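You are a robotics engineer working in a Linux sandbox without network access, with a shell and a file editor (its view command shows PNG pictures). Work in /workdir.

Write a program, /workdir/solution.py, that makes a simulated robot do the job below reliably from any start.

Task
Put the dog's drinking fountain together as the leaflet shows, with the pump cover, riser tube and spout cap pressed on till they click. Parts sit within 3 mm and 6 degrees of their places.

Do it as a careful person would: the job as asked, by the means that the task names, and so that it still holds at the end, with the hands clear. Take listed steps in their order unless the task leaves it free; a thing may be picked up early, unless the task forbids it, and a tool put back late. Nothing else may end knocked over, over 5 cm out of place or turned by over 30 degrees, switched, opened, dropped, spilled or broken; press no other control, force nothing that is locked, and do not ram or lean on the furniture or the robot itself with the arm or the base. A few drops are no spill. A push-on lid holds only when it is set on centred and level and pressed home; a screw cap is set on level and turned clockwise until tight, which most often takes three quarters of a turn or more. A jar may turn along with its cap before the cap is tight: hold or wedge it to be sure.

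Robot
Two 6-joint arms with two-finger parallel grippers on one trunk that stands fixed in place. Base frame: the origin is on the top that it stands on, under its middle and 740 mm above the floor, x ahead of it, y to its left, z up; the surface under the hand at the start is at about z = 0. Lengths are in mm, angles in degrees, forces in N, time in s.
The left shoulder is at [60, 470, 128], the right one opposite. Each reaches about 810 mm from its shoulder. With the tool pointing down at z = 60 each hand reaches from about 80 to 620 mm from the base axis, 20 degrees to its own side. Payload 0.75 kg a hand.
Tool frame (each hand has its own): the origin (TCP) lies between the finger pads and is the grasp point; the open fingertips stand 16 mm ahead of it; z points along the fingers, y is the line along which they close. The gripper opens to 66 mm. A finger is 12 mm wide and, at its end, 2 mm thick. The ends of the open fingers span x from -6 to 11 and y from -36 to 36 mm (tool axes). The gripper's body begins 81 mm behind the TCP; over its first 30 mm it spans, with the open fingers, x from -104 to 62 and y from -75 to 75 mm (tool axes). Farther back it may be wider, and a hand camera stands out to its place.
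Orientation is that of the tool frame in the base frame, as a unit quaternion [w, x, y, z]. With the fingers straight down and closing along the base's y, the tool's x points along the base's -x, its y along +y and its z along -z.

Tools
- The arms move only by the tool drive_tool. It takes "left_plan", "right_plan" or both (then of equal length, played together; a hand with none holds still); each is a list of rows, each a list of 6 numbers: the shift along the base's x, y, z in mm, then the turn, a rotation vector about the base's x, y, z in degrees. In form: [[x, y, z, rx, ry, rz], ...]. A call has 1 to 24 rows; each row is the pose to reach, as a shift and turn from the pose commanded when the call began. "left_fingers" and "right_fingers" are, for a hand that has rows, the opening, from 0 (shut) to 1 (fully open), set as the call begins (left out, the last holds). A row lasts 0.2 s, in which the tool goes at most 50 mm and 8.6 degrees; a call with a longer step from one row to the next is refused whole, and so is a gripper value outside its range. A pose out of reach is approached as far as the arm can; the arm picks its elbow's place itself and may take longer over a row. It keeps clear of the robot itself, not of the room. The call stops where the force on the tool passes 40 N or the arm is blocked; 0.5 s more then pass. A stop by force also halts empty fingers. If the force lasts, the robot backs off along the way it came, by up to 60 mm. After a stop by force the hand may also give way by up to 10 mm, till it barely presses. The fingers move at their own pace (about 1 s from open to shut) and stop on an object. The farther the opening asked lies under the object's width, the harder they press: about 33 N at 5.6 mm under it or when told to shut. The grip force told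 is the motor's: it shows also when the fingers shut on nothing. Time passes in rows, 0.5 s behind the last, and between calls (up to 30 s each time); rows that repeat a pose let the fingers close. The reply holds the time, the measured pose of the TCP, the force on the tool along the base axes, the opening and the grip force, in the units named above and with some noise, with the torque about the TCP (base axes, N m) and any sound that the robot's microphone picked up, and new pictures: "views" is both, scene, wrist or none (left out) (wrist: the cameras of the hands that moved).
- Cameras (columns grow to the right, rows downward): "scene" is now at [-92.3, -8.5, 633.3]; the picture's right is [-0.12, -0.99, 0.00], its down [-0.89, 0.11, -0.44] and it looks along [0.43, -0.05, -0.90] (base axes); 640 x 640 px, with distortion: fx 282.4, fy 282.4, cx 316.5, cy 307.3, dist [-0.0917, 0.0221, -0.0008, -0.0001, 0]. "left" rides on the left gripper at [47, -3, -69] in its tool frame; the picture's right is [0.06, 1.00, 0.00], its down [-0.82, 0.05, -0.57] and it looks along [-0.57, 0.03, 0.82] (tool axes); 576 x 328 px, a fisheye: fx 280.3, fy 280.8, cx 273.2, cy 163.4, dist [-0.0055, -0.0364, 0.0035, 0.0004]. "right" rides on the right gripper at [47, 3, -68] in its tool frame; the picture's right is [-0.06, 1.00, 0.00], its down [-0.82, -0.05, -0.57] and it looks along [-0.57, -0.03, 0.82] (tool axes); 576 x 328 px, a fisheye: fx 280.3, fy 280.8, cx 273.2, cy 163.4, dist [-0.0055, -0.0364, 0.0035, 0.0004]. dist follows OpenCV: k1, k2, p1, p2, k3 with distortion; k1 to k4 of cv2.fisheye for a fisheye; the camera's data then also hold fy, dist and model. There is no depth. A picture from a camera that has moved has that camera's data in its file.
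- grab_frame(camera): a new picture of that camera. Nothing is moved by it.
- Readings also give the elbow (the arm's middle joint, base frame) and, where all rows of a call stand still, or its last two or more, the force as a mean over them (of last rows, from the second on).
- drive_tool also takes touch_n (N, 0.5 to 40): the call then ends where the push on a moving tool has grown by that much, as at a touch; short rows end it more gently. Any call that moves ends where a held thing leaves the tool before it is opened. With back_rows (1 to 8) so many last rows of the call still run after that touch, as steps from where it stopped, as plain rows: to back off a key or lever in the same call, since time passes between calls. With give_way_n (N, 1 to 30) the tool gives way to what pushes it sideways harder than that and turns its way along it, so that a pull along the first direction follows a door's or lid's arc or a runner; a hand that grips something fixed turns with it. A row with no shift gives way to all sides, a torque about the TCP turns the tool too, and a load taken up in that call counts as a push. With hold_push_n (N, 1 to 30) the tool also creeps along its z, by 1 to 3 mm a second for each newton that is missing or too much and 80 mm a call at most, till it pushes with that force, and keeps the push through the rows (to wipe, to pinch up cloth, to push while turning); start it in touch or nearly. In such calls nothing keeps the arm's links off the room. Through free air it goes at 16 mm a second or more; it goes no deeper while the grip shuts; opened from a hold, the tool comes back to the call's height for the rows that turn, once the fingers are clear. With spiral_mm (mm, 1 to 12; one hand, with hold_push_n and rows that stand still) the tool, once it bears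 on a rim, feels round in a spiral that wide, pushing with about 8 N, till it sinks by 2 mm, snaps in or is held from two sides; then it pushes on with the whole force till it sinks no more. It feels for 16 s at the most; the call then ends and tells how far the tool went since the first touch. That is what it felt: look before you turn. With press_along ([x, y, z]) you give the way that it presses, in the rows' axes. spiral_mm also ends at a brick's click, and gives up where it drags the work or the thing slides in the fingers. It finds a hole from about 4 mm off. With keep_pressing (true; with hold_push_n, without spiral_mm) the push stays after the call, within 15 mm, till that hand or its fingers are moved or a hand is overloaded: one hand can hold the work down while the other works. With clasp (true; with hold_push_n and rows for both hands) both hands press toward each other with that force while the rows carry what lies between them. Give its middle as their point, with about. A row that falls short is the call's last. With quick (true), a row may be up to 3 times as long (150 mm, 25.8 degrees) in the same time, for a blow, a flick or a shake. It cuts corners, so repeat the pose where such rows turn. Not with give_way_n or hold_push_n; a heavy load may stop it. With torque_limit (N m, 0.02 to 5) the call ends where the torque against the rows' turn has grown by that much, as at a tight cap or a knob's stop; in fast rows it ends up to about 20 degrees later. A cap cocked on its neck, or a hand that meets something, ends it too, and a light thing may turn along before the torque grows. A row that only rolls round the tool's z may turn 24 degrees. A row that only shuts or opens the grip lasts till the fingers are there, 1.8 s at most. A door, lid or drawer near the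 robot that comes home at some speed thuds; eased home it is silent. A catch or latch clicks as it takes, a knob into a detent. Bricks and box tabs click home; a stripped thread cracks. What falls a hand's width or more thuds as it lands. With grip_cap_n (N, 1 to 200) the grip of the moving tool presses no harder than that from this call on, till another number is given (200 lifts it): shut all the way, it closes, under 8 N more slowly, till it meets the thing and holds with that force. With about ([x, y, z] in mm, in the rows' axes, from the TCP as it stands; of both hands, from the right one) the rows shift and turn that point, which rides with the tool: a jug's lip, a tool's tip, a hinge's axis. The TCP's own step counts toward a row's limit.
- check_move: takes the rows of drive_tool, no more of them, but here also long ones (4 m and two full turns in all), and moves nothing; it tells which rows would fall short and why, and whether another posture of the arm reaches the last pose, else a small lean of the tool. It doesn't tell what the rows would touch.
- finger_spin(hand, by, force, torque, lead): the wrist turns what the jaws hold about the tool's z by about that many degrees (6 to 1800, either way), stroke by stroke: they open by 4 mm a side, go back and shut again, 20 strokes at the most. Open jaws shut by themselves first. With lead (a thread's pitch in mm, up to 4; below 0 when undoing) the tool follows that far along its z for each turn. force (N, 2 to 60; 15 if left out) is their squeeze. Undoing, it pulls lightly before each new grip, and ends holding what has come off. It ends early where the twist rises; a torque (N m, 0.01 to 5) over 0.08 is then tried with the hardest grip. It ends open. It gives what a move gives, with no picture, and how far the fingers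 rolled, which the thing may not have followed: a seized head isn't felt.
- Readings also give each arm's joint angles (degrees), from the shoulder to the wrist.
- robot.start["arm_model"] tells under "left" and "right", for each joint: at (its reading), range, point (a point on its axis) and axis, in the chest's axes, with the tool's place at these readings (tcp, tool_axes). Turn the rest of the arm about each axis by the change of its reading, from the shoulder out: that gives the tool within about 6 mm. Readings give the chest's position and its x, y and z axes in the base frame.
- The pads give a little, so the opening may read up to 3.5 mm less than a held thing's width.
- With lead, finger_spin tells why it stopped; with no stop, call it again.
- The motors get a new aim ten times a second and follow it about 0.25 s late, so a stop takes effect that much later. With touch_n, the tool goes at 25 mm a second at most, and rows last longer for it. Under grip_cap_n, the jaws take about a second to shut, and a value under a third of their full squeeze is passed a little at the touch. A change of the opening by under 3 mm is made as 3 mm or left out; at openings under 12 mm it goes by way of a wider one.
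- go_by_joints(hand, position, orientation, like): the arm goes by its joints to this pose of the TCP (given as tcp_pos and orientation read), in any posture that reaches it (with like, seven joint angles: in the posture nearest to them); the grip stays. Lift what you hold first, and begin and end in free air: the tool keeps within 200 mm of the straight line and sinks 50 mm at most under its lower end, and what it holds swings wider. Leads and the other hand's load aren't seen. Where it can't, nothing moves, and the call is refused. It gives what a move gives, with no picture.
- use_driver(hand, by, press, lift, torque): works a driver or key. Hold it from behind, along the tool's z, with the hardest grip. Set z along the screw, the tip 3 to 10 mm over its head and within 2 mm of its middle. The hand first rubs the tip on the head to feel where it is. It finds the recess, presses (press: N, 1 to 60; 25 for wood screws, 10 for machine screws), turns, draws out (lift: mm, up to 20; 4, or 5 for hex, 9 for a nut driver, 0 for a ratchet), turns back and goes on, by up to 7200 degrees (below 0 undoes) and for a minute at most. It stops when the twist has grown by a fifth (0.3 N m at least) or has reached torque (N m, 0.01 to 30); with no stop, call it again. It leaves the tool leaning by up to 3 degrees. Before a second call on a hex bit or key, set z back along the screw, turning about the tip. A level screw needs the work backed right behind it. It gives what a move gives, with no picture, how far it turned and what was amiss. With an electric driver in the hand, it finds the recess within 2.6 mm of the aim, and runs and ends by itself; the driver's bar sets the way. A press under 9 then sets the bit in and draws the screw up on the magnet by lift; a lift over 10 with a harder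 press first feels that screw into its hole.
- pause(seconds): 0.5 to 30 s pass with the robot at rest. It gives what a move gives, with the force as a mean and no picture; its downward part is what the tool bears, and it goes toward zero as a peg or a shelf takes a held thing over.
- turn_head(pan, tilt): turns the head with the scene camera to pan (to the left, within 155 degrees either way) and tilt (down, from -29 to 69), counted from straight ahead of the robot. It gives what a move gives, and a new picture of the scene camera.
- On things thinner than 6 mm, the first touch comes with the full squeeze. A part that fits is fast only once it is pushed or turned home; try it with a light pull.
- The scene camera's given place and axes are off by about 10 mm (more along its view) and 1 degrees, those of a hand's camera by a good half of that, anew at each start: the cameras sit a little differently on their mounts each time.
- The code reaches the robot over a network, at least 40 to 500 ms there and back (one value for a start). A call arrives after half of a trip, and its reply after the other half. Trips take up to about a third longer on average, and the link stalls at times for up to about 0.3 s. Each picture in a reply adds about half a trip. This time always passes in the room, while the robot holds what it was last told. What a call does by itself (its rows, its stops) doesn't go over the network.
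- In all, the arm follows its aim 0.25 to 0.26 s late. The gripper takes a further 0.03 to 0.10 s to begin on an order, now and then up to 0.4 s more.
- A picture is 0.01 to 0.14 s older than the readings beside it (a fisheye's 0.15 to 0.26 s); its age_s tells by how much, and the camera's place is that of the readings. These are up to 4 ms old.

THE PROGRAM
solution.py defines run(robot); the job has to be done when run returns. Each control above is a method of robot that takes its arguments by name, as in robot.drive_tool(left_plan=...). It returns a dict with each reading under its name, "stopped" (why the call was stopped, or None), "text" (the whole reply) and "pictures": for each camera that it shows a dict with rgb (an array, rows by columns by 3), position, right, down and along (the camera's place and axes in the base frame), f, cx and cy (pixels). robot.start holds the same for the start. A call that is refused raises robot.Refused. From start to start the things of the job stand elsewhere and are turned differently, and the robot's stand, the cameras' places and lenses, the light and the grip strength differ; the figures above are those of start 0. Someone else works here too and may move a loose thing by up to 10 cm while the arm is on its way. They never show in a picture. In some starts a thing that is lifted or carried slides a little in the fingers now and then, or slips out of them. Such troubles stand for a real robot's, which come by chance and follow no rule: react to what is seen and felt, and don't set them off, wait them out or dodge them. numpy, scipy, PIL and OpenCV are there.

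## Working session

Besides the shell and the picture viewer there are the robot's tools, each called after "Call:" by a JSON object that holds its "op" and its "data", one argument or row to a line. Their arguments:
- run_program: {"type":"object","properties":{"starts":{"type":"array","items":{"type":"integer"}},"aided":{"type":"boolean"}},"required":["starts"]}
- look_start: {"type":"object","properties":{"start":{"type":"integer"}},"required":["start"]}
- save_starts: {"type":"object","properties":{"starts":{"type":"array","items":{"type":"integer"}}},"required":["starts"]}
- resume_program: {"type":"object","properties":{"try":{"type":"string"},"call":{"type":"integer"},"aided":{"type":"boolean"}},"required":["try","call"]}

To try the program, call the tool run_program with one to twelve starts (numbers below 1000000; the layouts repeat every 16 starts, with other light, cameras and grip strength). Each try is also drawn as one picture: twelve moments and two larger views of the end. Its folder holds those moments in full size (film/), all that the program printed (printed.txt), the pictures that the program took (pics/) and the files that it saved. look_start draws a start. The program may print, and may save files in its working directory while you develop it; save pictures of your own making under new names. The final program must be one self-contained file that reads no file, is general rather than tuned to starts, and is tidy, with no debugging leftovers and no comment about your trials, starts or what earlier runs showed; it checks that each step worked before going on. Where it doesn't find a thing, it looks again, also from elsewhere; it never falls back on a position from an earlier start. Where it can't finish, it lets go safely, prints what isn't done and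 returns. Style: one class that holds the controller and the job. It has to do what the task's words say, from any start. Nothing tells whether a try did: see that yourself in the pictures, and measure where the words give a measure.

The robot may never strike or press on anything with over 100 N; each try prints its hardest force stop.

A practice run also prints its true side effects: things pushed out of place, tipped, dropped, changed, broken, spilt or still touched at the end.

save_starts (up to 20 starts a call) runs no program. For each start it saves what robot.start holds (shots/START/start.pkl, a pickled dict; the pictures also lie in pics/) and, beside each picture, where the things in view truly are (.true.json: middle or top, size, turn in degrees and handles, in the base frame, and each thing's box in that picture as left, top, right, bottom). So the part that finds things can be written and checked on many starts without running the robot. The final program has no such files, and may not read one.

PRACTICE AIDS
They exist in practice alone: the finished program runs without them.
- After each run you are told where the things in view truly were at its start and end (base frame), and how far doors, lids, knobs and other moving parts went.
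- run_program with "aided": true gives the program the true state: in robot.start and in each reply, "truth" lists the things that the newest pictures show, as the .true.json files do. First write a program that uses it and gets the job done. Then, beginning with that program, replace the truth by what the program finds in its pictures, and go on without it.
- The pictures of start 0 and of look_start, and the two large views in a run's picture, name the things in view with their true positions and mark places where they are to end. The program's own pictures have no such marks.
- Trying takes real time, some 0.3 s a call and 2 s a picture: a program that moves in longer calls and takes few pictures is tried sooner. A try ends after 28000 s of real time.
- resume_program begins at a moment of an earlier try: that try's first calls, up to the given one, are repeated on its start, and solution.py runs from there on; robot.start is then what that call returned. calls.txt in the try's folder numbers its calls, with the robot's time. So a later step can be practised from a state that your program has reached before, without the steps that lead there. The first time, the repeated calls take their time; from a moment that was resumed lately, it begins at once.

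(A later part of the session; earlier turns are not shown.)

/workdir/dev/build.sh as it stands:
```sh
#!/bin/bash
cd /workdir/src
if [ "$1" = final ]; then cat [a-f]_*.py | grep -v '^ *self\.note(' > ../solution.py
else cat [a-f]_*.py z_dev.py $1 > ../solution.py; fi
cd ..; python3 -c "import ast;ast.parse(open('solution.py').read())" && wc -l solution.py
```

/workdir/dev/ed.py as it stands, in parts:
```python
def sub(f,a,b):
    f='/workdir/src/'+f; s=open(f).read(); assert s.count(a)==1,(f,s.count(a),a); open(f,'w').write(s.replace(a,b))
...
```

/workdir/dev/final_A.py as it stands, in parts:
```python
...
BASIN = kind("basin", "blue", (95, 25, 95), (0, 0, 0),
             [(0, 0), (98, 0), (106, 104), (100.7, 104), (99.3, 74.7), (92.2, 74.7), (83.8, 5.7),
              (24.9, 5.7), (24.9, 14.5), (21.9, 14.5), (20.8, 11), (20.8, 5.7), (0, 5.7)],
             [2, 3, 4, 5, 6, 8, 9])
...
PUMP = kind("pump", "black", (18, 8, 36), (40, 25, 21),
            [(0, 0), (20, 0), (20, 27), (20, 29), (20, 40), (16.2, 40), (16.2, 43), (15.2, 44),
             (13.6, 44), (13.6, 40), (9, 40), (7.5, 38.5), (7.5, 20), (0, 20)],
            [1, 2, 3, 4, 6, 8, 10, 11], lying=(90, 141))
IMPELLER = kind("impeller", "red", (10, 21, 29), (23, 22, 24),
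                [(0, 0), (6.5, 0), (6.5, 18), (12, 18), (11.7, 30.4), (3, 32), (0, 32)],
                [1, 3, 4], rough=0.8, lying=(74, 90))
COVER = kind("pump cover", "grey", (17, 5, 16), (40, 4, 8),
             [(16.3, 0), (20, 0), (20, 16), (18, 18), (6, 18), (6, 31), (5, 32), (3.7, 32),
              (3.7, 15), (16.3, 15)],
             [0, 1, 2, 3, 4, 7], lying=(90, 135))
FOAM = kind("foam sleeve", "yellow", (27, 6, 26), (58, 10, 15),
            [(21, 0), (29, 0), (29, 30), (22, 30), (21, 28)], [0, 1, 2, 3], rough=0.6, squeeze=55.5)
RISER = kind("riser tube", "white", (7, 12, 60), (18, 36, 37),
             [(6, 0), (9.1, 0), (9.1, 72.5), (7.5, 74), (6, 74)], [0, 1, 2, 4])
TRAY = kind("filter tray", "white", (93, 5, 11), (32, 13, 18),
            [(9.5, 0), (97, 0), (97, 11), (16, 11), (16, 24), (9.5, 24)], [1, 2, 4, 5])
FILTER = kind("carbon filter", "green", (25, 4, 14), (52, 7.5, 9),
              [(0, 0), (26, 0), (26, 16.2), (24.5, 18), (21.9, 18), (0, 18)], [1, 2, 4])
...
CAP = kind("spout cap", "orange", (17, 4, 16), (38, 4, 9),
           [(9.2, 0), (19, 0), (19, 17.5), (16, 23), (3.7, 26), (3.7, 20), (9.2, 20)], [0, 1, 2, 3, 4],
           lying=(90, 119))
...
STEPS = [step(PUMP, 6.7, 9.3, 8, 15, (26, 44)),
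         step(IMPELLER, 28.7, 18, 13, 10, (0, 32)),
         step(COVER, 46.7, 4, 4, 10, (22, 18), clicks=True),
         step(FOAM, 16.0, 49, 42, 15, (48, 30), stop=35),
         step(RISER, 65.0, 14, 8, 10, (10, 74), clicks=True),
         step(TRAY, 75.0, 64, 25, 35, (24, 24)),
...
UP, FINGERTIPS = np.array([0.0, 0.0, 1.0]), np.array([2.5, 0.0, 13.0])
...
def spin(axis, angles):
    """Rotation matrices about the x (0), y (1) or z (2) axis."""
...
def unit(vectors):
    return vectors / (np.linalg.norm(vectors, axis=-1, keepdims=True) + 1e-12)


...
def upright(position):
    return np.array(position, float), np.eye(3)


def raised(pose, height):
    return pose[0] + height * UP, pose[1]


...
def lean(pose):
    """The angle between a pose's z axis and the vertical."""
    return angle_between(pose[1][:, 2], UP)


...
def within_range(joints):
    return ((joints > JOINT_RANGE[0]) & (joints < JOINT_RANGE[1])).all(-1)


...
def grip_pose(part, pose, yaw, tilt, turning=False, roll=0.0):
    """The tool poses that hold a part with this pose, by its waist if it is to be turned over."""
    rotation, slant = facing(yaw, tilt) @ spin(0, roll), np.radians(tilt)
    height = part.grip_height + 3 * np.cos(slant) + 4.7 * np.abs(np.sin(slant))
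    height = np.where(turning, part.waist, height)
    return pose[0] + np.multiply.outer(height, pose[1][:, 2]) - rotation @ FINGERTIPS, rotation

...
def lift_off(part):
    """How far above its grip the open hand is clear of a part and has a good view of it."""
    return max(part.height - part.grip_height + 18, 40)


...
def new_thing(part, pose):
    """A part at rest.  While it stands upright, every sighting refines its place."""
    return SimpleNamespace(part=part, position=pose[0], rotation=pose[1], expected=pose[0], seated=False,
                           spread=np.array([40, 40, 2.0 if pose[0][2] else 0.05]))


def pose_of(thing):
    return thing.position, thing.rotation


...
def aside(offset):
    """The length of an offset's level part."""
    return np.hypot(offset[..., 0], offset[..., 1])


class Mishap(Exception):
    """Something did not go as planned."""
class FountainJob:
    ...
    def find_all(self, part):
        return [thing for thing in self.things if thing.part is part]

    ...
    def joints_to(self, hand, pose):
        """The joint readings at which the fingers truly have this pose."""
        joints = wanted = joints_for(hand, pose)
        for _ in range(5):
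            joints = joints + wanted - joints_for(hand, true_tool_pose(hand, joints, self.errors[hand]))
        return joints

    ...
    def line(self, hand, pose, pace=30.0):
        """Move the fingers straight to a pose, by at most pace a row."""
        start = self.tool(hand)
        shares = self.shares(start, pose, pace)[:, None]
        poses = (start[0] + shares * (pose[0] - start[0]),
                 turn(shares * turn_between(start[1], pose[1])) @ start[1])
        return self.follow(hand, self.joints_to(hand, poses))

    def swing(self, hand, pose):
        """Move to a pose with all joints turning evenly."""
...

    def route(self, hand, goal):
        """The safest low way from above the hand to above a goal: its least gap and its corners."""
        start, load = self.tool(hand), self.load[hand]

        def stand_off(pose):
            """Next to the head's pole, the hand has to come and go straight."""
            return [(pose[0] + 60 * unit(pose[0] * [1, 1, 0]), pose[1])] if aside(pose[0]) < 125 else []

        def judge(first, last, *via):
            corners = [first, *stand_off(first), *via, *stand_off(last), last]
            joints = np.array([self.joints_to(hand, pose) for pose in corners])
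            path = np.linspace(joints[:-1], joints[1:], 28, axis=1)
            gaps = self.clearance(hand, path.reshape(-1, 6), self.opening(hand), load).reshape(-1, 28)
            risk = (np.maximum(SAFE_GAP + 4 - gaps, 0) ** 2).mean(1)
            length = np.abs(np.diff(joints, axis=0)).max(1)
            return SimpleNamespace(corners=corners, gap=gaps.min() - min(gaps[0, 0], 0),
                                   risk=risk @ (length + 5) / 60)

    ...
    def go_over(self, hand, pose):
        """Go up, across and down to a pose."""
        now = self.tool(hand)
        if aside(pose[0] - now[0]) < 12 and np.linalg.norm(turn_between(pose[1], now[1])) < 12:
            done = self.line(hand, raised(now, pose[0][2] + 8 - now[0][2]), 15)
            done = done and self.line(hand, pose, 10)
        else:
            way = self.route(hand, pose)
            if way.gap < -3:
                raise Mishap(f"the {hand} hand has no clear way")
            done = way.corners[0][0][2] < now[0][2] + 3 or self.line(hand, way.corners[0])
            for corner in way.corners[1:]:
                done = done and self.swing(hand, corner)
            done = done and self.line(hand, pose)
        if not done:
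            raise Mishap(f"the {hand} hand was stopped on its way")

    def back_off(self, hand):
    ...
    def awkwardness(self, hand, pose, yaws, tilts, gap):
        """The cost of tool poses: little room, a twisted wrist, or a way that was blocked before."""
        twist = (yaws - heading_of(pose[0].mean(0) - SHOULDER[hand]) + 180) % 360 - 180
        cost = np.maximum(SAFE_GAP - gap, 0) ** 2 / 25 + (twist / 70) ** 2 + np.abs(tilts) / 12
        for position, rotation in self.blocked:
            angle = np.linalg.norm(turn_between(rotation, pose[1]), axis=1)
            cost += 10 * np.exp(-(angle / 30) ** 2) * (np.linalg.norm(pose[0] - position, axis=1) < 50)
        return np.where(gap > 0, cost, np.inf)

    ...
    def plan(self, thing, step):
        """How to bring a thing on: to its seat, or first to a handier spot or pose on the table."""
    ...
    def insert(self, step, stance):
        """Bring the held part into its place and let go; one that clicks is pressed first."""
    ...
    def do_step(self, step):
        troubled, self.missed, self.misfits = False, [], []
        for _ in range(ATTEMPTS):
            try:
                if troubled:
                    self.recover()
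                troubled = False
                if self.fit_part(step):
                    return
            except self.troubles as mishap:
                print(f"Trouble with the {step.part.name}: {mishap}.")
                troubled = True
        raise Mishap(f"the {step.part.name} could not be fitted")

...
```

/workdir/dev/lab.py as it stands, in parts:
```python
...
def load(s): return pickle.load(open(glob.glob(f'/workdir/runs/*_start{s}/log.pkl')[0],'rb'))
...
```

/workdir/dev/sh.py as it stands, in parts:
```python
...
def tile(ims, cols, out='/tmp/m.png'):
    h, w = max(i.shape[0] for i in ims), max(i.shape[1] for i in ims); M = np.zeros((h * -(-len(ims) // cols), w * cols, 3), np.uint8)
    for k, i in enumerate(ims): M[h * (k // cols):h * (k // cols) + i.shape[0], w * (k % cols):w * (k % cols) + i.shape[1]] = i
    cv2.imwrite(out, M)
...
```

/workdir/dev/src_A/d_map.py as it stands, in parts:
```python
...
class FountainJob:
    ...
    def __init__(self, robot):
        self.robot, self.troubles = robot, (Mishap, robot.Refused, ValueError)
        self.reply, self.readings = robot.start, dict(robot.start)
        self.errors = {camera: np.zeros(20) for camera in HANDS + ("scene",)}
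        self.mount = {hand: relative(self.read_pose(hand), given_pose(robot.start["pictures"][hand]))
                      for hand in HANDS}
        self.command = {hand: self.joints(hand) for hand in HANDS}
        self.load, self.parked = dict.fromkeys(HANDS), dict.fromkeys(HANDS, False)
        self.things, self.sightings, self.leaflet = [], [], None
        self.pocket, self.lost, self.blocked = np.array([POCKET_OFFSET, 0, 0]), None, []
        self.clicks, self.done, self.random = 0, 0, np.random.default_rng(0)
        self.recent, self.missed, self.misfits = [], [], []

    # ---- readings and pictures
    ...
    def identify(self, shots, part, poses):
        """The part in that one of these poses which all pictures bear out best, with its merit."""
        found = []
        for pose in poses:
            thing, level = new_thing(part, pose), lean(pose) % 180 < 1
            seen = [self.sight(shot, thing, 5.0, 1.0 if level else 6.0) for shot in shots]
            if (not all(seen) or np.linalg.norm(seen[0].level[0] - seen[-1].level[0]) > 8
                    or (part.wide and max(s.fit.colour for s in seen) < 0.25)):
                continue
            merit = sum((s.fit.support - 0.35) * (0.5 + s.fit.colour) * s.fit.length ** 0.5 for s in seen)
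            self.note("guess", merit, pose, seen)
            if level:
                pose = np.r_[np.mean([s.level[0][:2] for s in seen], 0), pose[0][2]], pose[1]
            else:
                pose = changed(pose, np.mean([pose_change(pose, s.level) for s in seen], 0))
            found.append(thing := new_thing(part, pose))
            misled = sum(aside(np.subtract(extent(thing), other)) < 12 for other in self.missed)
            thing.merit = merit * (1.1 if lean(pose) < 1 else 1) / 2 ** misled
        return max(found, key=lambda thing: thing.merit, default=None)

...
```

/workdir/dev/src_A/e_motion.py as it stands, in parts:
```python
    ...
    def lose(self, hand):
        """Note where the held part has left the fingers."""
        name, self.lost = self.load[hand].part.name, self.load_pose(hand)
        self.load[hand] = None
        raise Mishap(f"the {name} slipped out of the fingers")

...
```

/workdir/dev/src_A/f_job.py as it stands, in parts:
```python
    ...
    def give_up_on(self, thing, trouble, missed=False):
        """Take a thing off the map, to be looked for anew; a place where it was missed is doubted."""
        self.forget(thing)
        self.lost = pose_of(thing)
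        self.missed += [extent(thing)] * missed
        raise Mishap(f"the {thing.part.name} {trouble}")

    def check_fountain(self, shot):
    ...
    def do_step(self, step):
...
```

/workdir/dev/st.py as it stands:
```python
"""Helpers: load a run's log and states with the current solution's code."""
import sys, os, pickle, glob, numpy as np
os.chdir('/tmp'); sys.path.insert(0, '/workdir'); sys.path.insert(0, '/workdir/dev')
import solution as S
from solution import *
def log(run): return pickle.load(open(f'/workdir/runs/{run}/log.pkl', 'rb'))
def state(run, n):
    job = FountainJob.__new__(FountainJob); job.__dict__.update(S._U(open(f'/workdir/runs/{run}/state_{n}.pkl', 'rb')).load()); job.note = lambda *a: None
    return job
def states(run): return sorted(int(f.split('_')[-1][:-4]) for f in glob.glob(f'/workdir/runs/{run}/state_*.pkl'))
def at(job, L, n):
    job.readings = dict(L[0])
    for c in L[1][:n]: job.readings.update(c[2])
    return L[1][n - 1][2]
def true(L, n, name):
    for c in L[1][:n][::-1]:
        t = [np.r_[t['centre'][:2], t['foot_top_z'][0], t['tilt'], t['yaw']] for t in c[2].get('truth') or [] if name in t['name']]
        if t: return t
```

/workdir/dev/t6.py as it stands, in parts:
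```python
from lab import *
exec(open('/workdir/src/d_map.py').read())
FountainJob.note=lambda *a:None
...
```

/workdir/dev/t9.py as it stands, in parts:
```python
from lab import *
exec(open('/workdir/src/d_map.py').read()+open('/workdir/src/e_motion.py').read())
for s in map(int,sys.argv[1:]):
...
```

```bash
cd /workdir && cat > /tmp/sweep.py <<'EOF'
"""Sweep a small part over the table near the pole; does a plan exist and has it a route?"""
import sys,time; sys.path.insert(0,'/workdir/dev')
from st import *
run='021_start2002'; L=log(run)
part={'pump':PUMP,'cap':CAP,'riser':RISER,'filter':FILTER,'impeller':IMPELLER,'foam':FOAM,'cover':COVER}[sys.argv[1]]
step=[s for s in STEPS if s.part is part][0]
for x in range(60,150,20):
    row=[]
    for y in range(-100,101,25):
        if np.hypot(x,y)<52+part.radius: row.append('    .      '); continue
        job=state(run,29); at(job,L,29)
        job.things=[t for t in job.things if t.part is not part and (t.part.wide or aside(t.position-[x,y,0])>t.part.radius+part.radius+3)]
        if part is FILTER:
            job.find_all(TRAY)[0].position=job.find_all(BASIN)[0].position+75*UP
        th=new_thing(part,upright([x,y,0])); job.things.append(th)
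        out=''
        for k in range(4):
            try: p=job.plan(th,step)
            except Mishap as m: out+='X'; break
            s=p.pick; goal=raised(grip_pose(part,pose_of(th),s.yaw,s.tilt,s.turning,s.roll),lift_off(part))
            job.readings[s.hand+'_opening']=min(66,part.width+24)
            w=job.route(s.hand,goal); out+=f'{s.hand[0]}{w.gap:.0f}'
            if w.gap>=-3: break
            if 'block' in sys.argv: job.blocked.append(goal)
            else: break
        row.append(f'{out:11s}')
    print(x,' '.join(row),flush=True)
EOF
dev/build.sh && time python3 /tmp/sweep.py pump; cp dev/final_A.py solution.py
```

```text
2008 solution.py
60 r25         r26         r29             .           .           .       l29         l21         l23        
80 r27         r24         l-152       r26         r30         r-50        r-59        r-47        r28        
100 r32         r31         r25         r21         l27         r23         r-50        r19         r18        
120 r41         r30         r26         r29         r29         r33         r30         r34         r32        
140 r54         r43         r37         r32         r30         r32         r44         r50         r47        
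real	0m30.703s
user	0m29.868s
sys	0m0.988s
```

```bash
cd /workdir && python3 - <<'EOF'
import sys; sys.path.insert(0,'dev')
from ed import *
sub('e_motion.py','''        def stand_off(pose):
            """Next to the head's pole, the hand has to come and go straight."""
            return [(pose[0] + 60 * unit(pose[0] * [1, 1, 0]), pose[1])] if aside(pose[0]) < 125 else []

        def judge(first, last, *via):
            corners = [first, *stand_off(first), *via, *stand_off(last), last]
''','''        def judge(first, last, *via):
            corners = [first, *self.stand_off(hand, first), *via, *self.stand_off(hand, last), last]
''')
sub('e_motion.py','''    def route(self, hand, goal):
''','''    def stand_off(self, hand, pose):
        """The corner by which a way leads straight to a pose next to the head's pole, if it needs one."""
        if aside(pose[0]) > 125:
            return []
        angles = np.array([0, -15, 15, -30, 30, -45, 45, -60, 60])
        places = pose[0] + 60 * spin(2, angles) @ unit(pose[0] * [1, 1, 0])
        reached = within_range(self.joints_to(hand, (places, np.tile(pose[1], (len(angles), 1, 1)))))
        return [(place, pose[1]) for place in places[reached][:1]]

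    def route(self, hand, goal):
''')
sub('e_motion.py','''            if way.gap < -3:
                raise Mishap(f"the {hand} hand has no clear way")
            done = way.corners[0][0][2] < now[0][2] + 3 or self.line(hand, way.corners[0])
            for corner in way.corners[1:]:
                done = done and self.swing(hand, corner)
            done = done and self.line(hand, pose)
        if not done:
            raise Mishap(f"the {hand} hand was stopped on its way")
''','''            done = way.gap > -3 and (way.corners[0][0][2] < now[0][2] + 3 or self.line(hand, way.corners[0]))
            for corner in way.corners[1:]:
                done = done and self.swing(hand, corner)
            done = done and self.line(hand, pose)
        if not done:
            self.blocked.append(pose)
            raise Mishap(f"the way of the {hand} hand is blocked")
''')
sub('e_motion.py','''(np.linalg.norm(pose[0] - position, axis=1) < 50)''','''(aside(pose[0] - position) < 40)''')
sub('f_job.py','''troubled, self.missed, self.misfits = False, [], []''','''troubled, self.missed, self.misfits, self.blocked = False, [], [], []''')
EOF
dev/build.sh && cp solution.py /tmp/sol_test.py && (python3 /tmp/sweep.py pump block > /tmp/sw_pump.txt & python3 /tmp/sweep.py cap block > /tmp/sw_cap.txt; wait; python3 /tmp/sweep.py riser block > /tmp/sw_riser.txt & python3 /tmp/sweep.py filter block > /tmp/sw_filter.txt; wait;  python3 /tmp/sweep.py impeller block > /tmp/sw_imp.txt & python3 /tmp/sweep.py foam block > /tmp/sw_foam.txt; wait); tail /tmp/sw_*.txt; cp dev/final_A.py solution.py
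```

```text
2012 solution.py
==> /tmp/sw_cap.txt <==
60 r25         r29         r29             .           .           .       l29         l21         r16        
80 r27         r25         r23         r24         l30         l28         r28         r13         r17        
100 r32         r35         r28         r22         r19         l28         r24         r19         r21        
120 r41         r30         r34         r29         r29         r26         r30         r34         r29        
140 r55         r43         r37         r32         r30         r32         r44         r50         r24        

==> /tmp/sw_filter.txt <==
60 r30         r27         r29             .           .           .       r8          l21         r26        
80 r27         r25         r23         r30         r30         r22         r29         r21         r28        
100 r32         r27         r28         r22         r27         l28         r24         r19         r21        
120 r41         r30         r34         r29         r29         r30         r30         r34         r30        
140 r54         r43         r37         r32         r30         r32         r44         r50         r47        

==> /tmp/sw_foam.txt <==
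60 r22         r27             .           .           .           .           .       l21         l23        
80 r27         r21         r23         r30             .       l22         r29         r14         r17        
100 r32         r35         r25         r28         l27         l28         r23         r19         r21        
120 r41         r30         r29         r33         r29         r30         r30         r34         r21        
140 r54         r43         r37         r32         r30         r32         r44         r50         r47        

==> /tmp/sw_imp.txt <==
60 r27         r26         r29         r14             .       r11         l29         l21         r16        
80 r27         r25         r23         r26         l30         l24         r29         r24         r28        
100 r32         r31         r29         r21         r19         r22         r20         r19         r18        
120 r41         r30         r29         r29         r29         r26         r30         r34         r32        
140 r55         r43         r38         r32         r30         r31         r44         r50         r47        

==> /tmp/sw_pump.txt <==
60 r25         r26         r29             .           .           .       l29         l21         l23        
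80 r27         r24         l28         r26         r30         r26         r29         r24         r28        
100 r32         r31         r25         r21         l27         r23         r23         r19         r18        
120 r41         r30         r26         r29         r29         r33         r30         r34         r32        
140 r54         r43         r37         r32         r30         r32         r44         r50         r47        

==> /tmp/sw_riser.txt <==
60 r22         r18         r29         r14             .       r11         l29         l21         l23        
80 r27         r25         r26         r26         r22         r26         r28         r19         r19        
100 r32         r25         r22         r24         r19         r20         r21         r19         r14        
120 r41         r26         r25         r29         r24         r21         r30         r34         r32        
140 r52         r43         r38         r32         r28         r31         r44         r50         r35        
```

```bash
cd /workdir && cat > /tmp/foam.py <<'EOF'
import sys,pickle,glob,numpy as np
for run in sorted(glob.glob('/workdir/runs/0[12]*_start*')):
    if run.split('/')[-1][:3]<'017': continue
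    try: L=pickle.load(open(run+'/log.pkl','rb'))
    except Exception as e: continue
    C=L[1]
    for i,(n,kw,r) in enumerate(C):
        for h in ('left','right'):
            if abs(kw.get(h+'_fingers',0)*66-55.5)<0.05:
                seq=[]
                for j in range(i,min(i+7,len(C))):
                    rr=C[j][2]; seq.append(f"{rr.get(h+'_opening',0):.1f}/{rr.get(h+'_grip_force',0):.0f}"+('S' if rr.get('stopped') else ''))
                    if j>i and h+'_fingers' in C[j][1]: break
                print(run.split('/')[-1],i+1,h[0],f"{C[i-1][2].get(h+'_opening',0):.0f}",len(kw[h+'_plan']),' '.join(seq), str(r.get('stopped'))[:60] if r.get('stopped') else '')
EOF
python3 /tmp/foam.py; grep -n "foam" runs/021_start3055/mylog.txt | cut -c1-220 | head -60
```

```text
017_start65 195 l 66 2 54.6/0S 54.6/1 54.6/1 54.6/1 54.6/1 54.6/0 54.6/0 stopped in row 2 (left hand): the held thing left the tool; 
017_start70 251 l 66 2 54.6/0S 54.6/1 54.6/1 54.6/1 54.6/1 54.6/2 54.6/1 stopped in row 2 (left hand): the held thing left the tool; 
017_start70 284 r 66 2 54.6/0S 54.6/0 54.6/1 54.6/0 54.6/0 54.6/0 54.6/1 stopped in row 2 (right hand): the held thing left the tool;
017_start72 257 l 66 2 54.4/1S 54.4/1 54.4/1 54.4/1 54.4/1 54.4/1 54.4/0 stopped in row 2 (left hand): the held thing left the tool; 
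017_start73 251 r 66 2 54.7/1S 54.7/1 54.7/0 54.7/0 54.7/1 54.7/0 54.7/0 stopped in row 2 (right hand): the held thing left the tool;
017_start74 187 l 66 2 54.7/2S 54.7/1 54.7/1 54.7/1 54.7/1 54.7/2 54.7/1 stopped in row 2 (left hand): the held thing left the tool; 
017_start76 1420 l 66 2 54.0/0 54.0/1 54.0/1 54.0/0 54.0/1 54.0/1 54.0/1 
017_start76 1455 r 66 2 55.6/1S 55.6/1 55.6/1 55.6/1 55.6/1 55.6/0 55.6/0 stopped in row 2 (right hand): the held thing left the tool;
017_start78 219 r 66 2 54.6/1S 54.6/1 54.6/0 54.6/0 54.6/1 54.6/0 54.6/1 stopped in row 2 (right hand): the held thing left the tool;
017_start79 254 l 66 2 56.7/9 55.8/1S 55.8/0 55.8/0 55.8/1 55.8/1 55.8/1 
017_start79 317 r 66 2 54.9/30S 54.9/29 54.6/29 55.8/0 55.8/0 55.8/0 55.8/0 stopped in row 2 (right hand): the held thing left the tool;
019_start82 293 l 66 2 54.1/0 54.1/1 54.1/0 54.1/1 54.1/0 54.1/0 54.1/0 
019_start82 328 r 66 2 54.4/1S 54.4/0 54.4/0 54.4/1 54.4/0 54.4/1 54.4/1 stopped in row 2 (right hand): the held thing left the tool;
019_start83 219 l 65 2 54.6/0S 54.6/0 54.6/0 54.6/0 54.6/1 54.6/0 54.7/0 stopped in row 2 (left hand): the held thing left the tool; 
019_start84 276 l 66 2 55.7/6 53.9/0 53.9/1 53.9/0 53.9/0 53.9/1 53.9/0 
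019_start84 309 r 66 2 56.0/0S 55.8/0 55.8/0 55.8/0 55.8/0 55.7/0 55.7/0 stopped in row 2 (right hand): the held thing left the tool;
019_start85 207 r 66 2 54.9/1S 54.9/0 54.9/0 54.9/1 54.9/1 54.9/1 54.9/0 stopped in row 2 (right hand): the held thing left the tool;
019_start87 220 r 66 2 55.0/1S 54.7/1 54.7/1 54.7/1 54.7/1 54.7/1 54.7/1 stopped in row 2 (right hand): the held thing left the tool;
019_start91 188 l 66 2 54.7/0S 54.7/0 54.7/1 54.7/1 54.7/2 54.7/1 54.7/1 stopped in row 2 (left hand): the held thing left the tool; 
019_start93 244 l 66 2 54.2/1S 54.2/1 54.2/1 54.2/1 54.2/1 54.2/1 54.2/1 stopped in row 2 (left hand): the held thing left the tool; 
019_start96 222 l 66 2 54.9/0S 55.5/1 55.5/1 55.5/1 55.5/0 55.5/1 55.5/1 stopped in row 2 (left hand): the held thing left the tool; 
021_start2004 243 l 66 2 54.8/1S 54.6/1 54.6/1 54.6/0 54.6/1 54.6/1 54.6/1 stopped in row 2 (left hand): the held thing left the tool; 
021_start2004 279 r 66 2 54.6/1S 54.6/1 54.6/1 54.6/1 54.6/0 54.6/0 54.6/1 stopped in row 2 (right hand): the held thing left the tool;
021_start2101 339 r 66 2 56.7/0S 55.9/1 55.6/1 55.6/0 55.9/2 55.6/0 55.6/0 stopped in row 2 (right hand): the held thing left the tool;
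021_start2101 374 r 66 2 54.0/0 54.0/0 54.0/1 54.0/0 54.0/0 54.0/1 54.0/0 
021_start2203 186 l 66 2 55.2/0S 55.5/1 55.5/0 55.5/1 55.5/0 55.5/1 55.5/1 stopped in row 2 (left hand): the held thing left the tool; 
021_start2307 229 l 66 2 54.6/0S 54.6/0 54.6/1 54.6/1 54.6/0 54.6/1 54.6/1 stopped in row 2 (left hand): the held thing left the tool; 
021_start2409 256 r 66 2 56.6/0S 55.5/1 55.5/2 55.5/1 55.5/1 55.5/1 55.5/0 stopped in row 2 (right hand): the held thing left the tool;
021_start2409 291 r 65 2 55.5/0S 55.5/1 55.5/1 55.5/1 55.5/1 55.5/1 55.5/1 stopped in row 2 (right hand): the held thing left the tool;
021_start2512 227 l 66 2 54.7/0S 54.7/1 54.7/0 54.7/1 54.7/1 54.7/0 54.7/1 stopped in row 2 (left hand): the held thing left the tool; 
021_start2618 190 l 66 2 54.2/0S 54.2/0 54.2/1 54.2/0 54.2/0 54.2/0 54.2/0 stopped in row 2 (left hand): the held thing left the tool; 
021_start2721 189 l 66 2 54.3/0S 54.3/1 54.3/0 54.3/1 54.3/0 54.3/0 54.3/0 stopped in row 2 (left hand): the held thing left the tool; 
021_start2830 223 r 66 2 54.4/1S 54.8/1 54.4/0 54.4/1 54.4/1 54.4/1 54.4/0 stopped in row 2 (right hand): the held thing left the tool;
021_start2941 273 l 66 2 53.0/1S 56.2/2 56.2/1 56.2/2 56.2/1 56.2/1 56.2/2 stopped in row 2 (left hand): the held thing left the tool; 
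021_start3055 214 l 66 2 56.6/0S 56.0/1 56.0/0 56.0/0 56.0/0 56.0/0 56.0/0 stopped in row 2 (left hand): the held thing left the tool; 
021_start3055 273 l 66 2 55.7/6 55.7/0 55.7/1 55.7/0 55.7/0 53.1/20 55.7/1 
021_start3055 321 l 66 2 56.6/0S 56.0/0 56.0/1 56.0/0 56.0/0 56.3/1 53.8/1 stopped in row 2 (left hand): the held thing left the tool; 
021_start3055 361 l 66 2 54.1/1 54.1/1 54.1/1 54.1/1 54.1/1 54.1/1 54.1/2 
31:[196] state 196 foam sleeve
32:[196] plan foam sleeve left tilts 15.0 15.0 yaws 315 290 roll 0.0 cost 6.06 
36:[220] MISHAP the foam sleeve slipped out of the fingers
37:[236] inspect [288.3 -85.    5.7] foam sleeve NONE true [415.5 132.4  -0.    0. ] []
38:[245] inspect [287.5 -84.6   5.7] foam sleeve NONE true [415.5 132.4  -0.    0. ] []
39:[258] inspect [420. 136.   0.] foam sleeve mid [413.2 134.6  15. ] lean 0.0 head 0.0 true [415.5 132.4  -0.    0. ] [((22.1), 0, 0), ((16.8), 180, 0), ((5.1), 90, -75), ((3.1), 90, -60), ((2.4), 90, -105)]
40:[258] plan foam sleeve left tilts 15.0 15.0 yaws 315 290 roll 0.0 cost 6.06 
43:[288] MISHAP the foam sleeve has slid in the fingers
44:[305] inspect [412.4 134.    0. ] foam sleeve mid [411.  135.1  15. ] lean 0.0 head 0.0 true [413.5 133.4  -0.    0. ] [((19.0), 0, 0), ((15.0), 180, 0), ((3.5), 90, 0), ((2.8), 90, 180)]
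45:[305] plan foam sleeve left tilts 15.0 15.0 yaws 315 290 roll 0.0 cost 6.06 
49:[329] MISHAP the foam sleeve has slid in the fingers
50:[346] inspect [412.3 133.8   0. ] foam sleeve mid [412.4 133.2  15. ] lean 0.0 head 0.0 true [414.5 131.3  -0.    0. ] [((20.1), 0, 0), ((14.4), 180, 0)]
51:[346] plan foam sleeve left tilts 15.0 15.0 yaws 315 290 roll 0.0 cost 6.06 
56:[392] placed foam sleeve [-0.3 -0.1  0.2] lean 0.7 sup 0.88 col 0.75 true [0. 0. 0. 0.]
```

```bash
cd /workdir && for d in runs/*; do s=$(grep -o 'squeeze=[0-9.]*)' $d/solution.py 2>/dev/null | head -1); echo "$(basename $d | cut -c1-3) $s"; done | sort | uniq -c; python3 - <<'EOF'
import pickle
L=pickle.load(open('/workdir/runs/021_start3055/log.pkl','rb'))
for i in (213,214,215,272,273,320,321,360,361):
    n,kw,r=L[1][i]; print(i+1,{k:(v if 'plan' not in k else len(v)) for k,v in kw.items()},r['time_s'],r['left_opening'],r['left_grip_force'],r['stopped'])
print(L[1][213][2]['text'])
EOF
```

```text
      1 002 
      1 003 
      1 004 
      1 005 
      1 006 
      1 007 
      8 008 
      8 009 
      1 010 
      1 011 
      1 012 squeeze=0.0)
      4 013 squeeze=0.0)
      4 014 squeeze=0.0)
      4 015 squeeze=55.5)
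      4 016 squeeze=55.5)
      8 017 squeeze=55.5)
      1 018 squeeze=55.5)
      8 019 squeeze=55.5)
     12 020 squeeze=55.5)
     12 021 squeeze=55.5)
214 {'left_plan': 2, 'left_fingers': 0.8409090909090909} 326.0 56.6 0.0 stopped in row 2 (left hand): the held thing left the tool; the commanded pose is now the measured one
215 {'left_plan': 5} 327.7 56.0 0.8 None
216 {'left_plan': 1, 'views': 'wrist'} 329.1 56.0 0.0 None
273 {'left_plan': 2, 'left_fingers': 0.8409090909090909} 427.6 55.7 6.2 None
274 {'left_plan': 5} 429.3 55.7 0.5 None
321 {'left_plan': 2, 'left_fingers': 0.8409090909090909} 501.0 56.6 0.0 stopped in row 2 (left hand): the held thing left the tool; the commanded pose is now the measured one
322 {'left_plan': 5} 502.7 56.0 0.5 None
361 {'left_plan': 2, 'left_fingers': 0.8409090909090909} 567.4 54.1 0.7 None
362 {'left_plan': 5} 569.0 54.1 1.2 None
time_s: 326.0
left_tcp_pos: [411.8, 122.8, 27.7]
left_orientation: [0.13, 0.34, 0.93, -0.059]
left_force: [1.9, -1.7, 2.0]
left_mean force: [2.13, -1.39, 4.75]
left_moment: [0.22, 0.26, -0.01]
left_opening: 56.6
left_grip_force: 0.0
left_joint angles: [44.7, 25.1, 0.0, 96.0, -0.1, 42.5, 4.5]
left_elbow: [189.0, 343.1, 374.0]
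right_tcp_pos: [242.8, -478.5, 216.8]
right_orientation: [-0.02, -0.02, 0.999, -0.018]
right_force: [-1.5, -0.8, -1.8]
right_mean force: [-0.9, 0.01, 0.31]
right_moment: [0.01, -0.29, 0.02]
right_opening: 53.8
right_grip_force: 0.1
right_joint angles: [-0.4, -32.2, 0.0, 121.7, -2.1, 92.7, -2.8]
right_elbow: [-49.1, -469.0, 414.1]
left joints allow a turn about the tool's z of: [180.0, -170.0]
chest position: [-0.0, 0.2, 128.0]
chest axes: [[1.0, 0.0, 0.0], [0.0, 1.0, 0.0], [0.0, 0.0, 1.0]]
head pan, tilt: [0.0, 57.0]
stopped in row 2 (left hand): the held thing left the tool; the commanded pose is now the measured one
```

```bash
cd /workdir && grep -l grip_cap runs/*/solution.py | head -30; grep -h grip_cap runs/*/solution.py | sort | uniq -c; cat > /tmp/foam2.py <<'EOF'
import sys,pickle,glob,numpy as np
for run in sorted(glob.glob('/workdir/runs/0[01]*_start*')):
    if run.split('/')[-1][:3]>='017': continue
    try: L=pickle.load(open(run+'/log.pkl','rb'))
    except Exception as e: continue
    try: C=L[1]; C[0][2]
    except Exception: continue
    for i,(n,kw,r) in enumerate(C):
        for h in ('left','right'):
            if h+'_fingers' in kw and ('grip_cap_n' in kw and kw['grip_cap_n']<100 or 50<kw[h+'_fingers']*66<57 and C[i-1][2].get(h+'_opening',0)>62):
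                seq=[]
                for j in range(i,min(i+7,len(C))):
                    rr=C[j][2]; seq.append(f"{rr.get(h+'_opening',0):.1f}/{rr.get(h+'_grip_force',0):.0f}"+('S' if rr.get('stopped') else ''))
                    if j>i and h+'_fingers' in C[j][1]: break
                print(run.split('/')[-1],i+1,h[0],'ask',round(kw[h+'_fingers']*66,1),kw.get('grip_cap_n'),' '.join(seq))
EOF
python3 /tmp/foam2.py | head -70
```

```text
runs/010_start8/solution.py
      1         self.drive(hand, [self.command[hand]] * (2 if opening else 5), grip_cap_n=force,Traceback (most recent call last):
  File "/tmp/foam2.py", line 8, in <module>
    for i,(n,kw,r) in enumerate(C):
          ^^^^^^^^
ValueError: too many values to unpack (expected 3)
```

```bash
cd /workdir && sed -i 's/    try: C=L\[1\]; C\[0\]\[2\]/    try: C=[c[:3] for c in L[1]]; C[0][2].get/' /tmp/foam2.py && python3 /tmp/foam2.py | head -70; grep -n -i "foam" runs/01[0-6]*/mylog.txt | grep -i -E "MISHAP|placed" | cut -c1-200
```

```text
010_start8 191 l ask 0.0 3.0 48.3/5 42.6/3 42.6/2 42.6/3 42.6/3 42.6/3 42.6/3
010_start8 265 l ask 56.0 200.0 56.0/0 56.0/0 56.0/0 56.0/0 56.0/0 56.0/0 56.0/0
012_start8 249 l ask 56.0 None 56.0/1 56.0/1 56.0/1 56.0/1 56.0/1 56.0/1 56.0/0
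012_start8 348 l ask 56.0 None 56.0/0 56.0/0 56.0/0 56.0/0 56.0/0 56.0/0 56.0/0
013_start0 191 l ask 55.5 None 54.6/0S 54.6/0 54.6/0 54.6/0 54.6/0 54.6/0 54.6/0
013_start0 262 l ask 56.0 None 56.1/0 56.1/0 56.1/0 56.1/0 56.1/0 56.1/0 56.1/0
013_start13 191 l ask 55.5 None 55.9/0S 55.9/0 55.9/0 55.9/0 55.9/0 55.9/1 55.9/0
013_start13 275 l ask 56.0 None 55.9/0 55.9/0 55.9/0 55.9/0 55.9/0 55.9/0 55.9/0
013_start3 189 l ask 55.5 None 55.7/1 55.7/1 55.7/1 55.7/0 55.7/0 55.7/1 55.7/1
013_start3 269 l ask 56.0 None 55.8/0 55.8/0 55.8/0 55.8/0 55.8/0 55.8/0 55.8/0
014_start33 214 l ask 55.5 None 54.2/2S 55.2/1 55.2/0 55.2/0 55.2/0 55.2/0 55.2/0
014_start33 302 l ask 56.0 None 56.0/0 56.0/0 56.0/0 56.0/0 56.0/0 56.0/0 56.0/0
014_start38 262 l ask 55.5 None 54.2/1 54.2/0 54.2/1 54.2/1 54.2/0 54.2/0 54.2/1
014_start38 300 r ask 55.5 None 56.0/1S 56.0/1 55.8/1 56.0/1 56.0/0 56.0/0 56.0/2
014_start38 382 l ask 56.0 None 56.0/0 56.0/0 56.0/0 56.0/0 56.0/0 56.0/0 56.0/0
014_start40 304 l ask 55.5 None 55.4/1 55.4/1 55.4/0 55.4/1 55.4/1 55.4/1 55.4/1
014_start40 391 l ask 56.0 None 56.0/0 56.0/0 56.0/0 56.0/0 56.0/0 56.0/0 56.0/0
015_start37 216 r ask 55.5 None 54.3/1S 54.3/1 54.3/1 54.3/0 54.3/0 54.3/1 54.3/1
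015_start43 194 l ask 55.5 None 54.7/1S 54.7/1 54.7/1 54.7/0 54.7/1 54.7/1 54.7/1
015_start43 272 l ask 56.0 None 56.0/0 56.0/0 56.0/0 56.0/0 56.0/0 56.0/0 56.0/0
015_start45 253 l ask 55.5 None 54.5/1S 54.4/0 54.6/1 54.6/1 54.5/1 54.6/0 54.5/1
015_start45 327 l ask 56.0 None 55.6/0 55.6/0 55.6/0 55.6/0 55.6/0 55.6/0 55.6/0
015_start45 361 l ask 56.0 None 56.0/0 56.0/0 56.0/0 56.0/0 56.0/0 56.0/0 56.0/0
015_start48 232 l ask 55.5 None 54.7/1S 54.7/1 54.7/1 54.7/1 54.7/1 54.7/1 54.7/1
015_start48 307 l ask 56.0 None 56.0/0 56.0/0 56.0/0 56.0/0 56.0/0 56.0/0 56.0/0
016_start51 277 l ask 55.5 None 55.6/1 55.6/0S 55.6/0 55.6/0 55.6/0 55.6/0 55.6/0
016_start51 867 l ask 56.0 None 55.9/0 55.9/0 55.9/0 55.9/0 55.9/0 55.9/0 55.9/0
016_start55 257 r ask 55.5 None 55.5/1S 55.5/1 55.5/0 55.5/1 55.5/1 55.5/1 55.5/0
runs/012_start8/mylog.txt:56:[285] placed foam sleeve [-0.3  0.1  0.1] true [ 0. -0. -0.  0.]
runs/013_start0/mylog.txt:42:[217] placed foam sleeve [-0.6  0.3 -0.1] true [29. 34. -3.  3.]
runs/013_start13/mylog.txt:42:[222] placed foam sleeve [-0.6 -0.8  0.1] true [ 0. -1.  0.  0.]
runs/013_start3/mylog.txt:38:[221] placed foam sleeve [-0.4 -0.3  0. ] true [ 0. -1.  0.  0.]
runs/014_start33/mylog.txt:45:[236] placed foam sleeve [-0.3  0.7  0.7] lean 0.56 sup 0.89 col 0.64 true [0. 0. 0. 0.]
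runs/014_start38/mylog.txt:49:[324] placed foam sleeve [-0.5  0.   0.8] lean 0.55 sup 0.86 col 0.75 true [-1.  1.  0.  0.]
runs/014_start40/mylog.txt:48:[328] placed foam sleeve [ 0.9 -1.4 -0.2] lean 2.97 sup 0.78 col 0.77 true [0. 0. 0. 0.]
runs/015_start37/mylog.txt:42:[238] placed foam sleeve [-0.5 -1.1  0.5] lean 0.53 sup 0.87 col 0.79 true [0. 0. 0. 0.]
runs/015_start43/mylog.txt:38:[220] placed foam sleeve [-0.3  1.1  0.8] lean 0.47 sup 0.88 col 0.88 true [0. 1. 0. 0.]
runs/015_start45/mylog.txt:42:[280] placed foam sleeve [-0.  -0.2  0.8] lean 1.07 sup 0.85 col 0.73 true [1. 0. 0. 0.]
runs/015_start48/mylog.txt:40:[255] placed foam sleeve [-0.4  0.4  0.9] lean 0.23 sup 0.92 col 0.88 true [-1.  0.  0.  0.]
runs/016_start51/mylog.txt:47:[299] placed foam sleeve [-0.4 -1.4  0.2] lean 1.1 sup 0.72 col 0.79 true [ 0. -2.  0.  0.]
runs/016_start55/mylog.txt:46:[280] placed foam sleeve [ 0.5 -0.1  0.3] lean 1.54 sup 0.9 col 0.87 true [1. 0. 0. 0.]
```

```bash
cd /workdir && cat dev/x_drops.py; for r in 3055 2101 2409 2941 2004 2830; do echo $r $(grep "state .* foam" runs/021_start$r/mylog.txt); done; sed -n 1,60p runs/021_start2101/mylog.txt | cut -c1-260
```

```text
# ---- practice harness: let go of parts on purpose, to try the recovery
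_TODO = []


def _drop(job, hand):
    part = job.load[hand].part
    _say("DROP", part.name, job.load_pose(hand)[0] - job.find_all(BASIN)[0].position)
    job.set_fingers(hand, part.width + 12)
    job.set_fingers(hand, part.squeeze)
    raise Mishap("stopped")


_travel, _fit_part = FountainJob.travel, FountainJob.fit_part


def _new_travel(job, hand, pose):
    if len(_CALLS) > _LIMIT: raise RuntimeError("call limit")
    load = job.load[hand]
    for t in list(_TODO):
        if load and t[0] is load.part and t[1] != "flip":
            if t[1] == "lift":
                _TODO.remove(t); _drop(job, hand)
            if t[1] == "high":
                _TODO.remove(t); job.line(hand, job.highest(hand, job.tool(hand), 160)); _drop(job, hand)
            if t[1] == "in" and job.in_basin(pose[0]):
                _TODO.remove(t); away = unit((SHOULDER[hand] - pose[0]) * [1, 1, 0])
                foot = compose(pose, load.pose)[0][2]
                _travel(job, hand, raised((pose[0] + t[2] * away, pose[1]), max(t[3] - foot, 0))); _drop(job, hand)
    _travel(job, hand, pose)


def _new_fit_part(job, step):
    for t in list(_TODO):
        if t[0] is step.part and t[1] == "flip":
            _TODO.remove(t); thing = job.find(step); thing.position, thing.rotation = reversed_pose(RISER, pose_of(thing)); _say("FLIP")
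    return _fit_part(job, step)


FountainJob.travel, FountainJob.fit_part = _new_travel, _new_fit_part


def _MAIN(job):
    basin = np.array([t["centre"][:2] for t in job.robot.start["truth"] if "basin" in t["name"]][0])
    _TODO[:] = min(_PLANS, key=lambda p: np.linalg.norm(basin - p[0]))[1]
    job.run()
3055 [196] state 196 foam sleeve
2101 [292] state 292 foam sleeve
2409 [242] state 242 foam sleeve
2941 [259] state 259 foam sleeve
2004 [227] state 227 foam sleeve
2830 [208] state 208 foam sleeve
[29] state 29 pump
[29] plan pump right tilts 0.0 0.0 yaws 20 60 roll 0.0 cost 1.11 
[30] route gap 23.32 corners 3 [array([ 241. , -465.2,  219.4]), array([156.9, -88.6, 140. ]), array([104.6, -59.1, 140. ])]
[39] grip [-0.6  2.9 -1.4] 39.2
[41] load sup 0.7 chi 9.97 SLID [ -0.3   0.2 -14.8] [ 0.2 -0.2]
[50] MISHAP the pump has slid in the fingers
[53] route gap 24.74 corners 3 [array([105.5, -59.6, 198.9]), array([157.8, -89.1, 198.9]), array([ 273.8, -112.4,  223.8])]
[60] route gap 31.84 corners 3 [array([ 94.4, -98.5, 230. ]), array([212.5, -33.4, 209.7]), array([113.8, -55.4, 230. ])]
[65] inspect [102.2 -59.5   0. ] pump mid [101.1 -63.4  20.6] lean 178.0 head -129.26 true [101.7 -63.1   0.    0. ] [((15.0), 180, 0), ((12.3), 0, 0)]
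[65] plan pump right tilts 45.0 -45.0 yaws 60 120 roll 0.0 cost 29.06 relay [ 109.5 -221.8   20. ] lean 90
[66] route gap 26.43 corners 3 [array([113. , -58.8, 158. ]), array([ 146.2, -104.8,  158. ]), array([ 97.4, -69.8, 158. ])]
[71] observe pump 0.61 [ 1.6  2.7 -2.8]
[77] observe pump UNSEEN
[77] MISHAP the pump is not where it was
[79] route gap 31.54 corners 3 [array([ 99. , -71.1, 199. ]), array([ 147.7, -106.1,  199. ]), array([ 287. , -114.7,  223.8])]
[91] inspect [102.1 -62.    0. ] pump mid [102.2 -61.3  22. ] lean 0.0 head 0.0 true [101.7 -63.    0.    0. ] [((14.3), 0, 0), ((10.9), 180, 0), ((5.5), 141, 135)]
[96] route gap 19.66 corners 3 [array([252.4, 484.2, 222.2]), array([160.2, -85.2, 140. ]), array([107.3, -57. , 140. ])]
[101] route gap 19.86 corners 3 [array([106.6, -56.1, 140. ]), array([159.7, -84.1, 140. ]), array([111. , -67.3, 140. ])]
[106] inspect [104. -64.   0.] pump mid [100.8 -62.   22. ] lean 0.0 head 0.0 true [101.7 -63.    0.    0. ] [((19.4), 0, 0), ((14.1), 180, 0), ((10.0), 141, -105), ((9.9), 141, -135), ((9.7), 141, -150)]
[106] plan pump right tilts 0.0 0.0 yaws 15 60 roll 0.0 cost 1.03 
[111] route gap 26.14 corners 3 [array([ 248.6, -471.7,  216.4]), array([154.8, -92.1, 140. ]), array([103.2, -61.4, 140. ])]
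[123] grip [ 0.8  0.1 -1.7] 39.2
[125] route gap 26.61 corners 3 [array([104.8, -62.9, 181.4]), array([156.2, -93.8, 181.4]), array([286.2, -86.3, 181.4])]
[138] aimed [-0.4 -0.2 12.4] true [ 1.   1.  12.3  0. ] Fz 3.5 true-est [ 1.2  1.1 -0.2]
[140] down [-0.5  0.2  7.3] true [1.  1.  6.3 0. ] Fz 14.7
[142] down [-1.9 -1.4  0.7] true [0.  0.  0.3 0. ] Fz 9.7
[142] rests [-1.9 -1.4  0.7] true [0.  0.  0.3 0. ] Fz 9.7
[146] placed pump UNSEEN col 0.96 true [0.  0.  0.3 0. ]
[155] tips [-0.3 -0.5  2.4] 15.1
[158] placed pump [-0.9  1.   0.2] lean 2.6 sup 0.49 col 0.96 true [0.  0.  0.3 0. ]
[158] state 158 impeller
[158] plan impeller right tilts 0.0 0.0 yaws 80 60 roll 0.0 cost 0.0 
[171] grip [-0.  -0.8  0.7] 22.4
[187] aimed [-0.2  0.2 18.6] true [ 2.   2.  19.3  1. ] Fz 2.1 true-est [1.8 1.6 0.6]
[193] down [-0.4 -0.2  0.8] true [1.  1.  1.3 0. ] Fz 17.5
[193] rests [-0.4 -0.2  0.8] true [1.  1.  1.3 0. ] Fz 17.5
[197] placed impeller [0.8 1.6 7.2] lean 8.35 sup 0.64 col 0.9 true [1.  1.  0.3 0. ]
[209] tips [-0.6  0.2  1.7] 15.2
[212] placed impeller [1.7 1.9 4.3] lean 9.26 sup 0.7 col 0.9 true [1.  1.  0.3 0. ]
[212] state 212 pump cover
[212] plan pump cover left tilts 0.0 0.0 yaws 305 275 roll 0.0 cost 0.01 relay [136.  80.   0.] lean 0
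[228] grip [-0.1  0.3 -0.1] 38.6
[244] plan pump cover right tilts 0.0 0.0 yaws 80 60 roll 0.0 cost 0.0 
[261] grip [-0.8 -0.  -1.2] 38.9
[278] aimed [-0.1 -0.2  4.1] true [1.  1.  3.3 0. ] Fz 5.4 true-est [ 1.3  1.  -0.8]
[282] down [0.6 0.9 1.8] true [1.  1.  1.3 0. ] Fz 12.4
[283] press 8.0 [-0.3 -0.2 -0. ] [ 0.4 -0.  -0.2] [5.3, 8.4, 12.5]
[284] press 12.0 [-0.5 -0.5 -0.1] [ 0.4 -0.  -0.2] [3.0, 7.2, 15.9]
[285] press 16.0 [-0.5 -0.5 -0.5] [ 0.4 -0.2 -0.2] [0.8, 2.0, 19.0]
[286] press 20.0 [-0.6 -0.5 -0.5] [ 0.3  0.  -0.2] [-3.0, -6.5, 20.2]
[287]   !! drive_tool {'heard': 'snap'}
[287] press 24.0 [-0.8 -0.5 -1.5] [ 0.1 -0.  -0.2] [-2.0, -3.0, 25.9]
[288] rests [-0.3  0.4  0.7] true [0.  0.  0.3 0. ] Fz -0.5
[292] placed pump cover [-0.8 -1.2  3.1] lean 0.54 sup 0.74 col 0.9 true [1.  1.  0.3 0. ]
[292] state 292 foam sleeve
[292] plan foam sleeve right tilts 10.0 10.0 yaws 60 60 roll 0.0 cost 10.73 
[297] observe foam sleeve UNSEEN
[297] MISHAP the foam sleeve is not where it was
[313] inspect [457.8 -26.6   0. ] foam sleeve NONE true [434.2 -97.1   0.    0. ] []
[327] inspect [436. -92.   0.] foam sleeve mid [434.  -98.4  15. ] lean 0.0 head 0.0 true [434.2 -97.1   0.    0. ] [((13.5), 0, 0), ((12.9), 180, 0)]
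```

```bash
cd /workdir && python3 - <<'EOF'
import sys; sys.path.insert(0,'dev')
from ed import *
sub('a_kit.py','squeeze=55.5','squeeze=54.5')
sub('d_map.py','''            thing.merit = merit * (1.1 if lean(pose) < 1 else 1) / 2 ** misled
''','''            # Unless it has had a fall, a part most likely still stands upright.
            thing.merit = merit * (1.1 if lean(pose) < 1 else 1 if self.fallen else 0.75) / 2 ** misled
''')
sub('d_map.py','''        self.recent, self.missed, self.misfits = [], [], []
''','''        self.recent, self.missed, self.misfits, self.fallen = [], [], [], False
''')
sub('e_motion.py','''        self.load[hand] = None
        raise Mishap(f"the {name} slipped out of the fingers")''','''        self.load[hand], self.fallen = None, self.fallen or self.lost[0][2] > 15
        raise Mishap(f"the {name} slipped out of the fingers")''')
sub('f_job.py','''        else:
            self.lost = pose

''','''        else:
            self.lost, self.fallen = pose, True

''')
sub('f_job.py','''        troubled, self.missed, self.misfits, self.blocked = False, [], [], []
''','''        troubled = self.fallen = False
        self.missed, self.misfits, self.blocked = [], [], []
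''')
EOF
cat > /tmp/x_foam.py <<'EOF'

_RESUME = ("021_start3055", 196)


def _MAIN(job):
    job.do_step(STEPS[3])
EOF
dev/build.sh /tmp/x_foam.py
```

```text
2020 solution.py
```

Call:
{"op": "resume_program", "data": {
  "try": "021_start3055",
  "call": 196,
  "aided": true
}}

```text
start 3055: the program ran to its end; ended at 377 s after 63 calls; force stops 0; side effects: none; picture: runs/022_start3055/film.png
truly, at the start (base frame, mm): fountain basin middle [285.0, -90.0, 52.0], turned -90.0 degrees; fountain pump middle [251.0, 97.0, 22.0], turned 116.0 degrees; pump impeller middle [144.0, 213.0, 16.0], turned 12.0 degrees; foam sleeve middle [414.0, 127.0, 15.0], turned -54.0 degrees; filter tray middle [497.0, 307.0, 12.0], turned -160.0 degrees; carbon filter middle [109.0, -80.0, 9.0], turned -179.0 degrees; carbon filter middle [221.0, -267.0, 9.0], turned 72.0 degrees; steel lid middle [359.0, -491.0, 10.0], turned -157.0 degrees; pump cover middle [435.0, -94.0, 16.0], turned 145.0 degrees; riser tube middle [358.0, -229.0, 37.0], turned -79.0 degrees; spout cap middle [137.0, 91.0, 13.0], turned -34.0 degrees; leaflet middle [589.0, -102.0, 133.0], turned -94.0 degrees
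truly, at the end (base frame, mm): fountain basin middle [285.0, -90.0, 52.0], turned -90.0 degrees; fountain pump middle [285.0, -89.0, 29.0], turned 122.0 degrees; foam sleeve middle [285.0, -89.0, 31.0], turned -80.0 degrees; filter tray middle [497.0, 307.0, 12.0], turned -160.0 degrees; carbon filter middle [109.0, -80.0, 9.0], turned -179.0 degrees; carbon filter middle [221.0, -267.0, 9.0], turned 72.0 degrees; steel lid middle [359.0, -491.0, 10.0], turned -157.0 degrees; pump cover middle [285.0, -89.0, 63.0], turned 31.0 degrees; riser tube middle [358.0, -229.0, 37.0], turned -79.0 degrees; spout cap middle [137.0, 91.0, 13.0], turned -34.0 degrees; leaflet middle [589.0, -102.0, 133.0], turned -94.0 degrees
```

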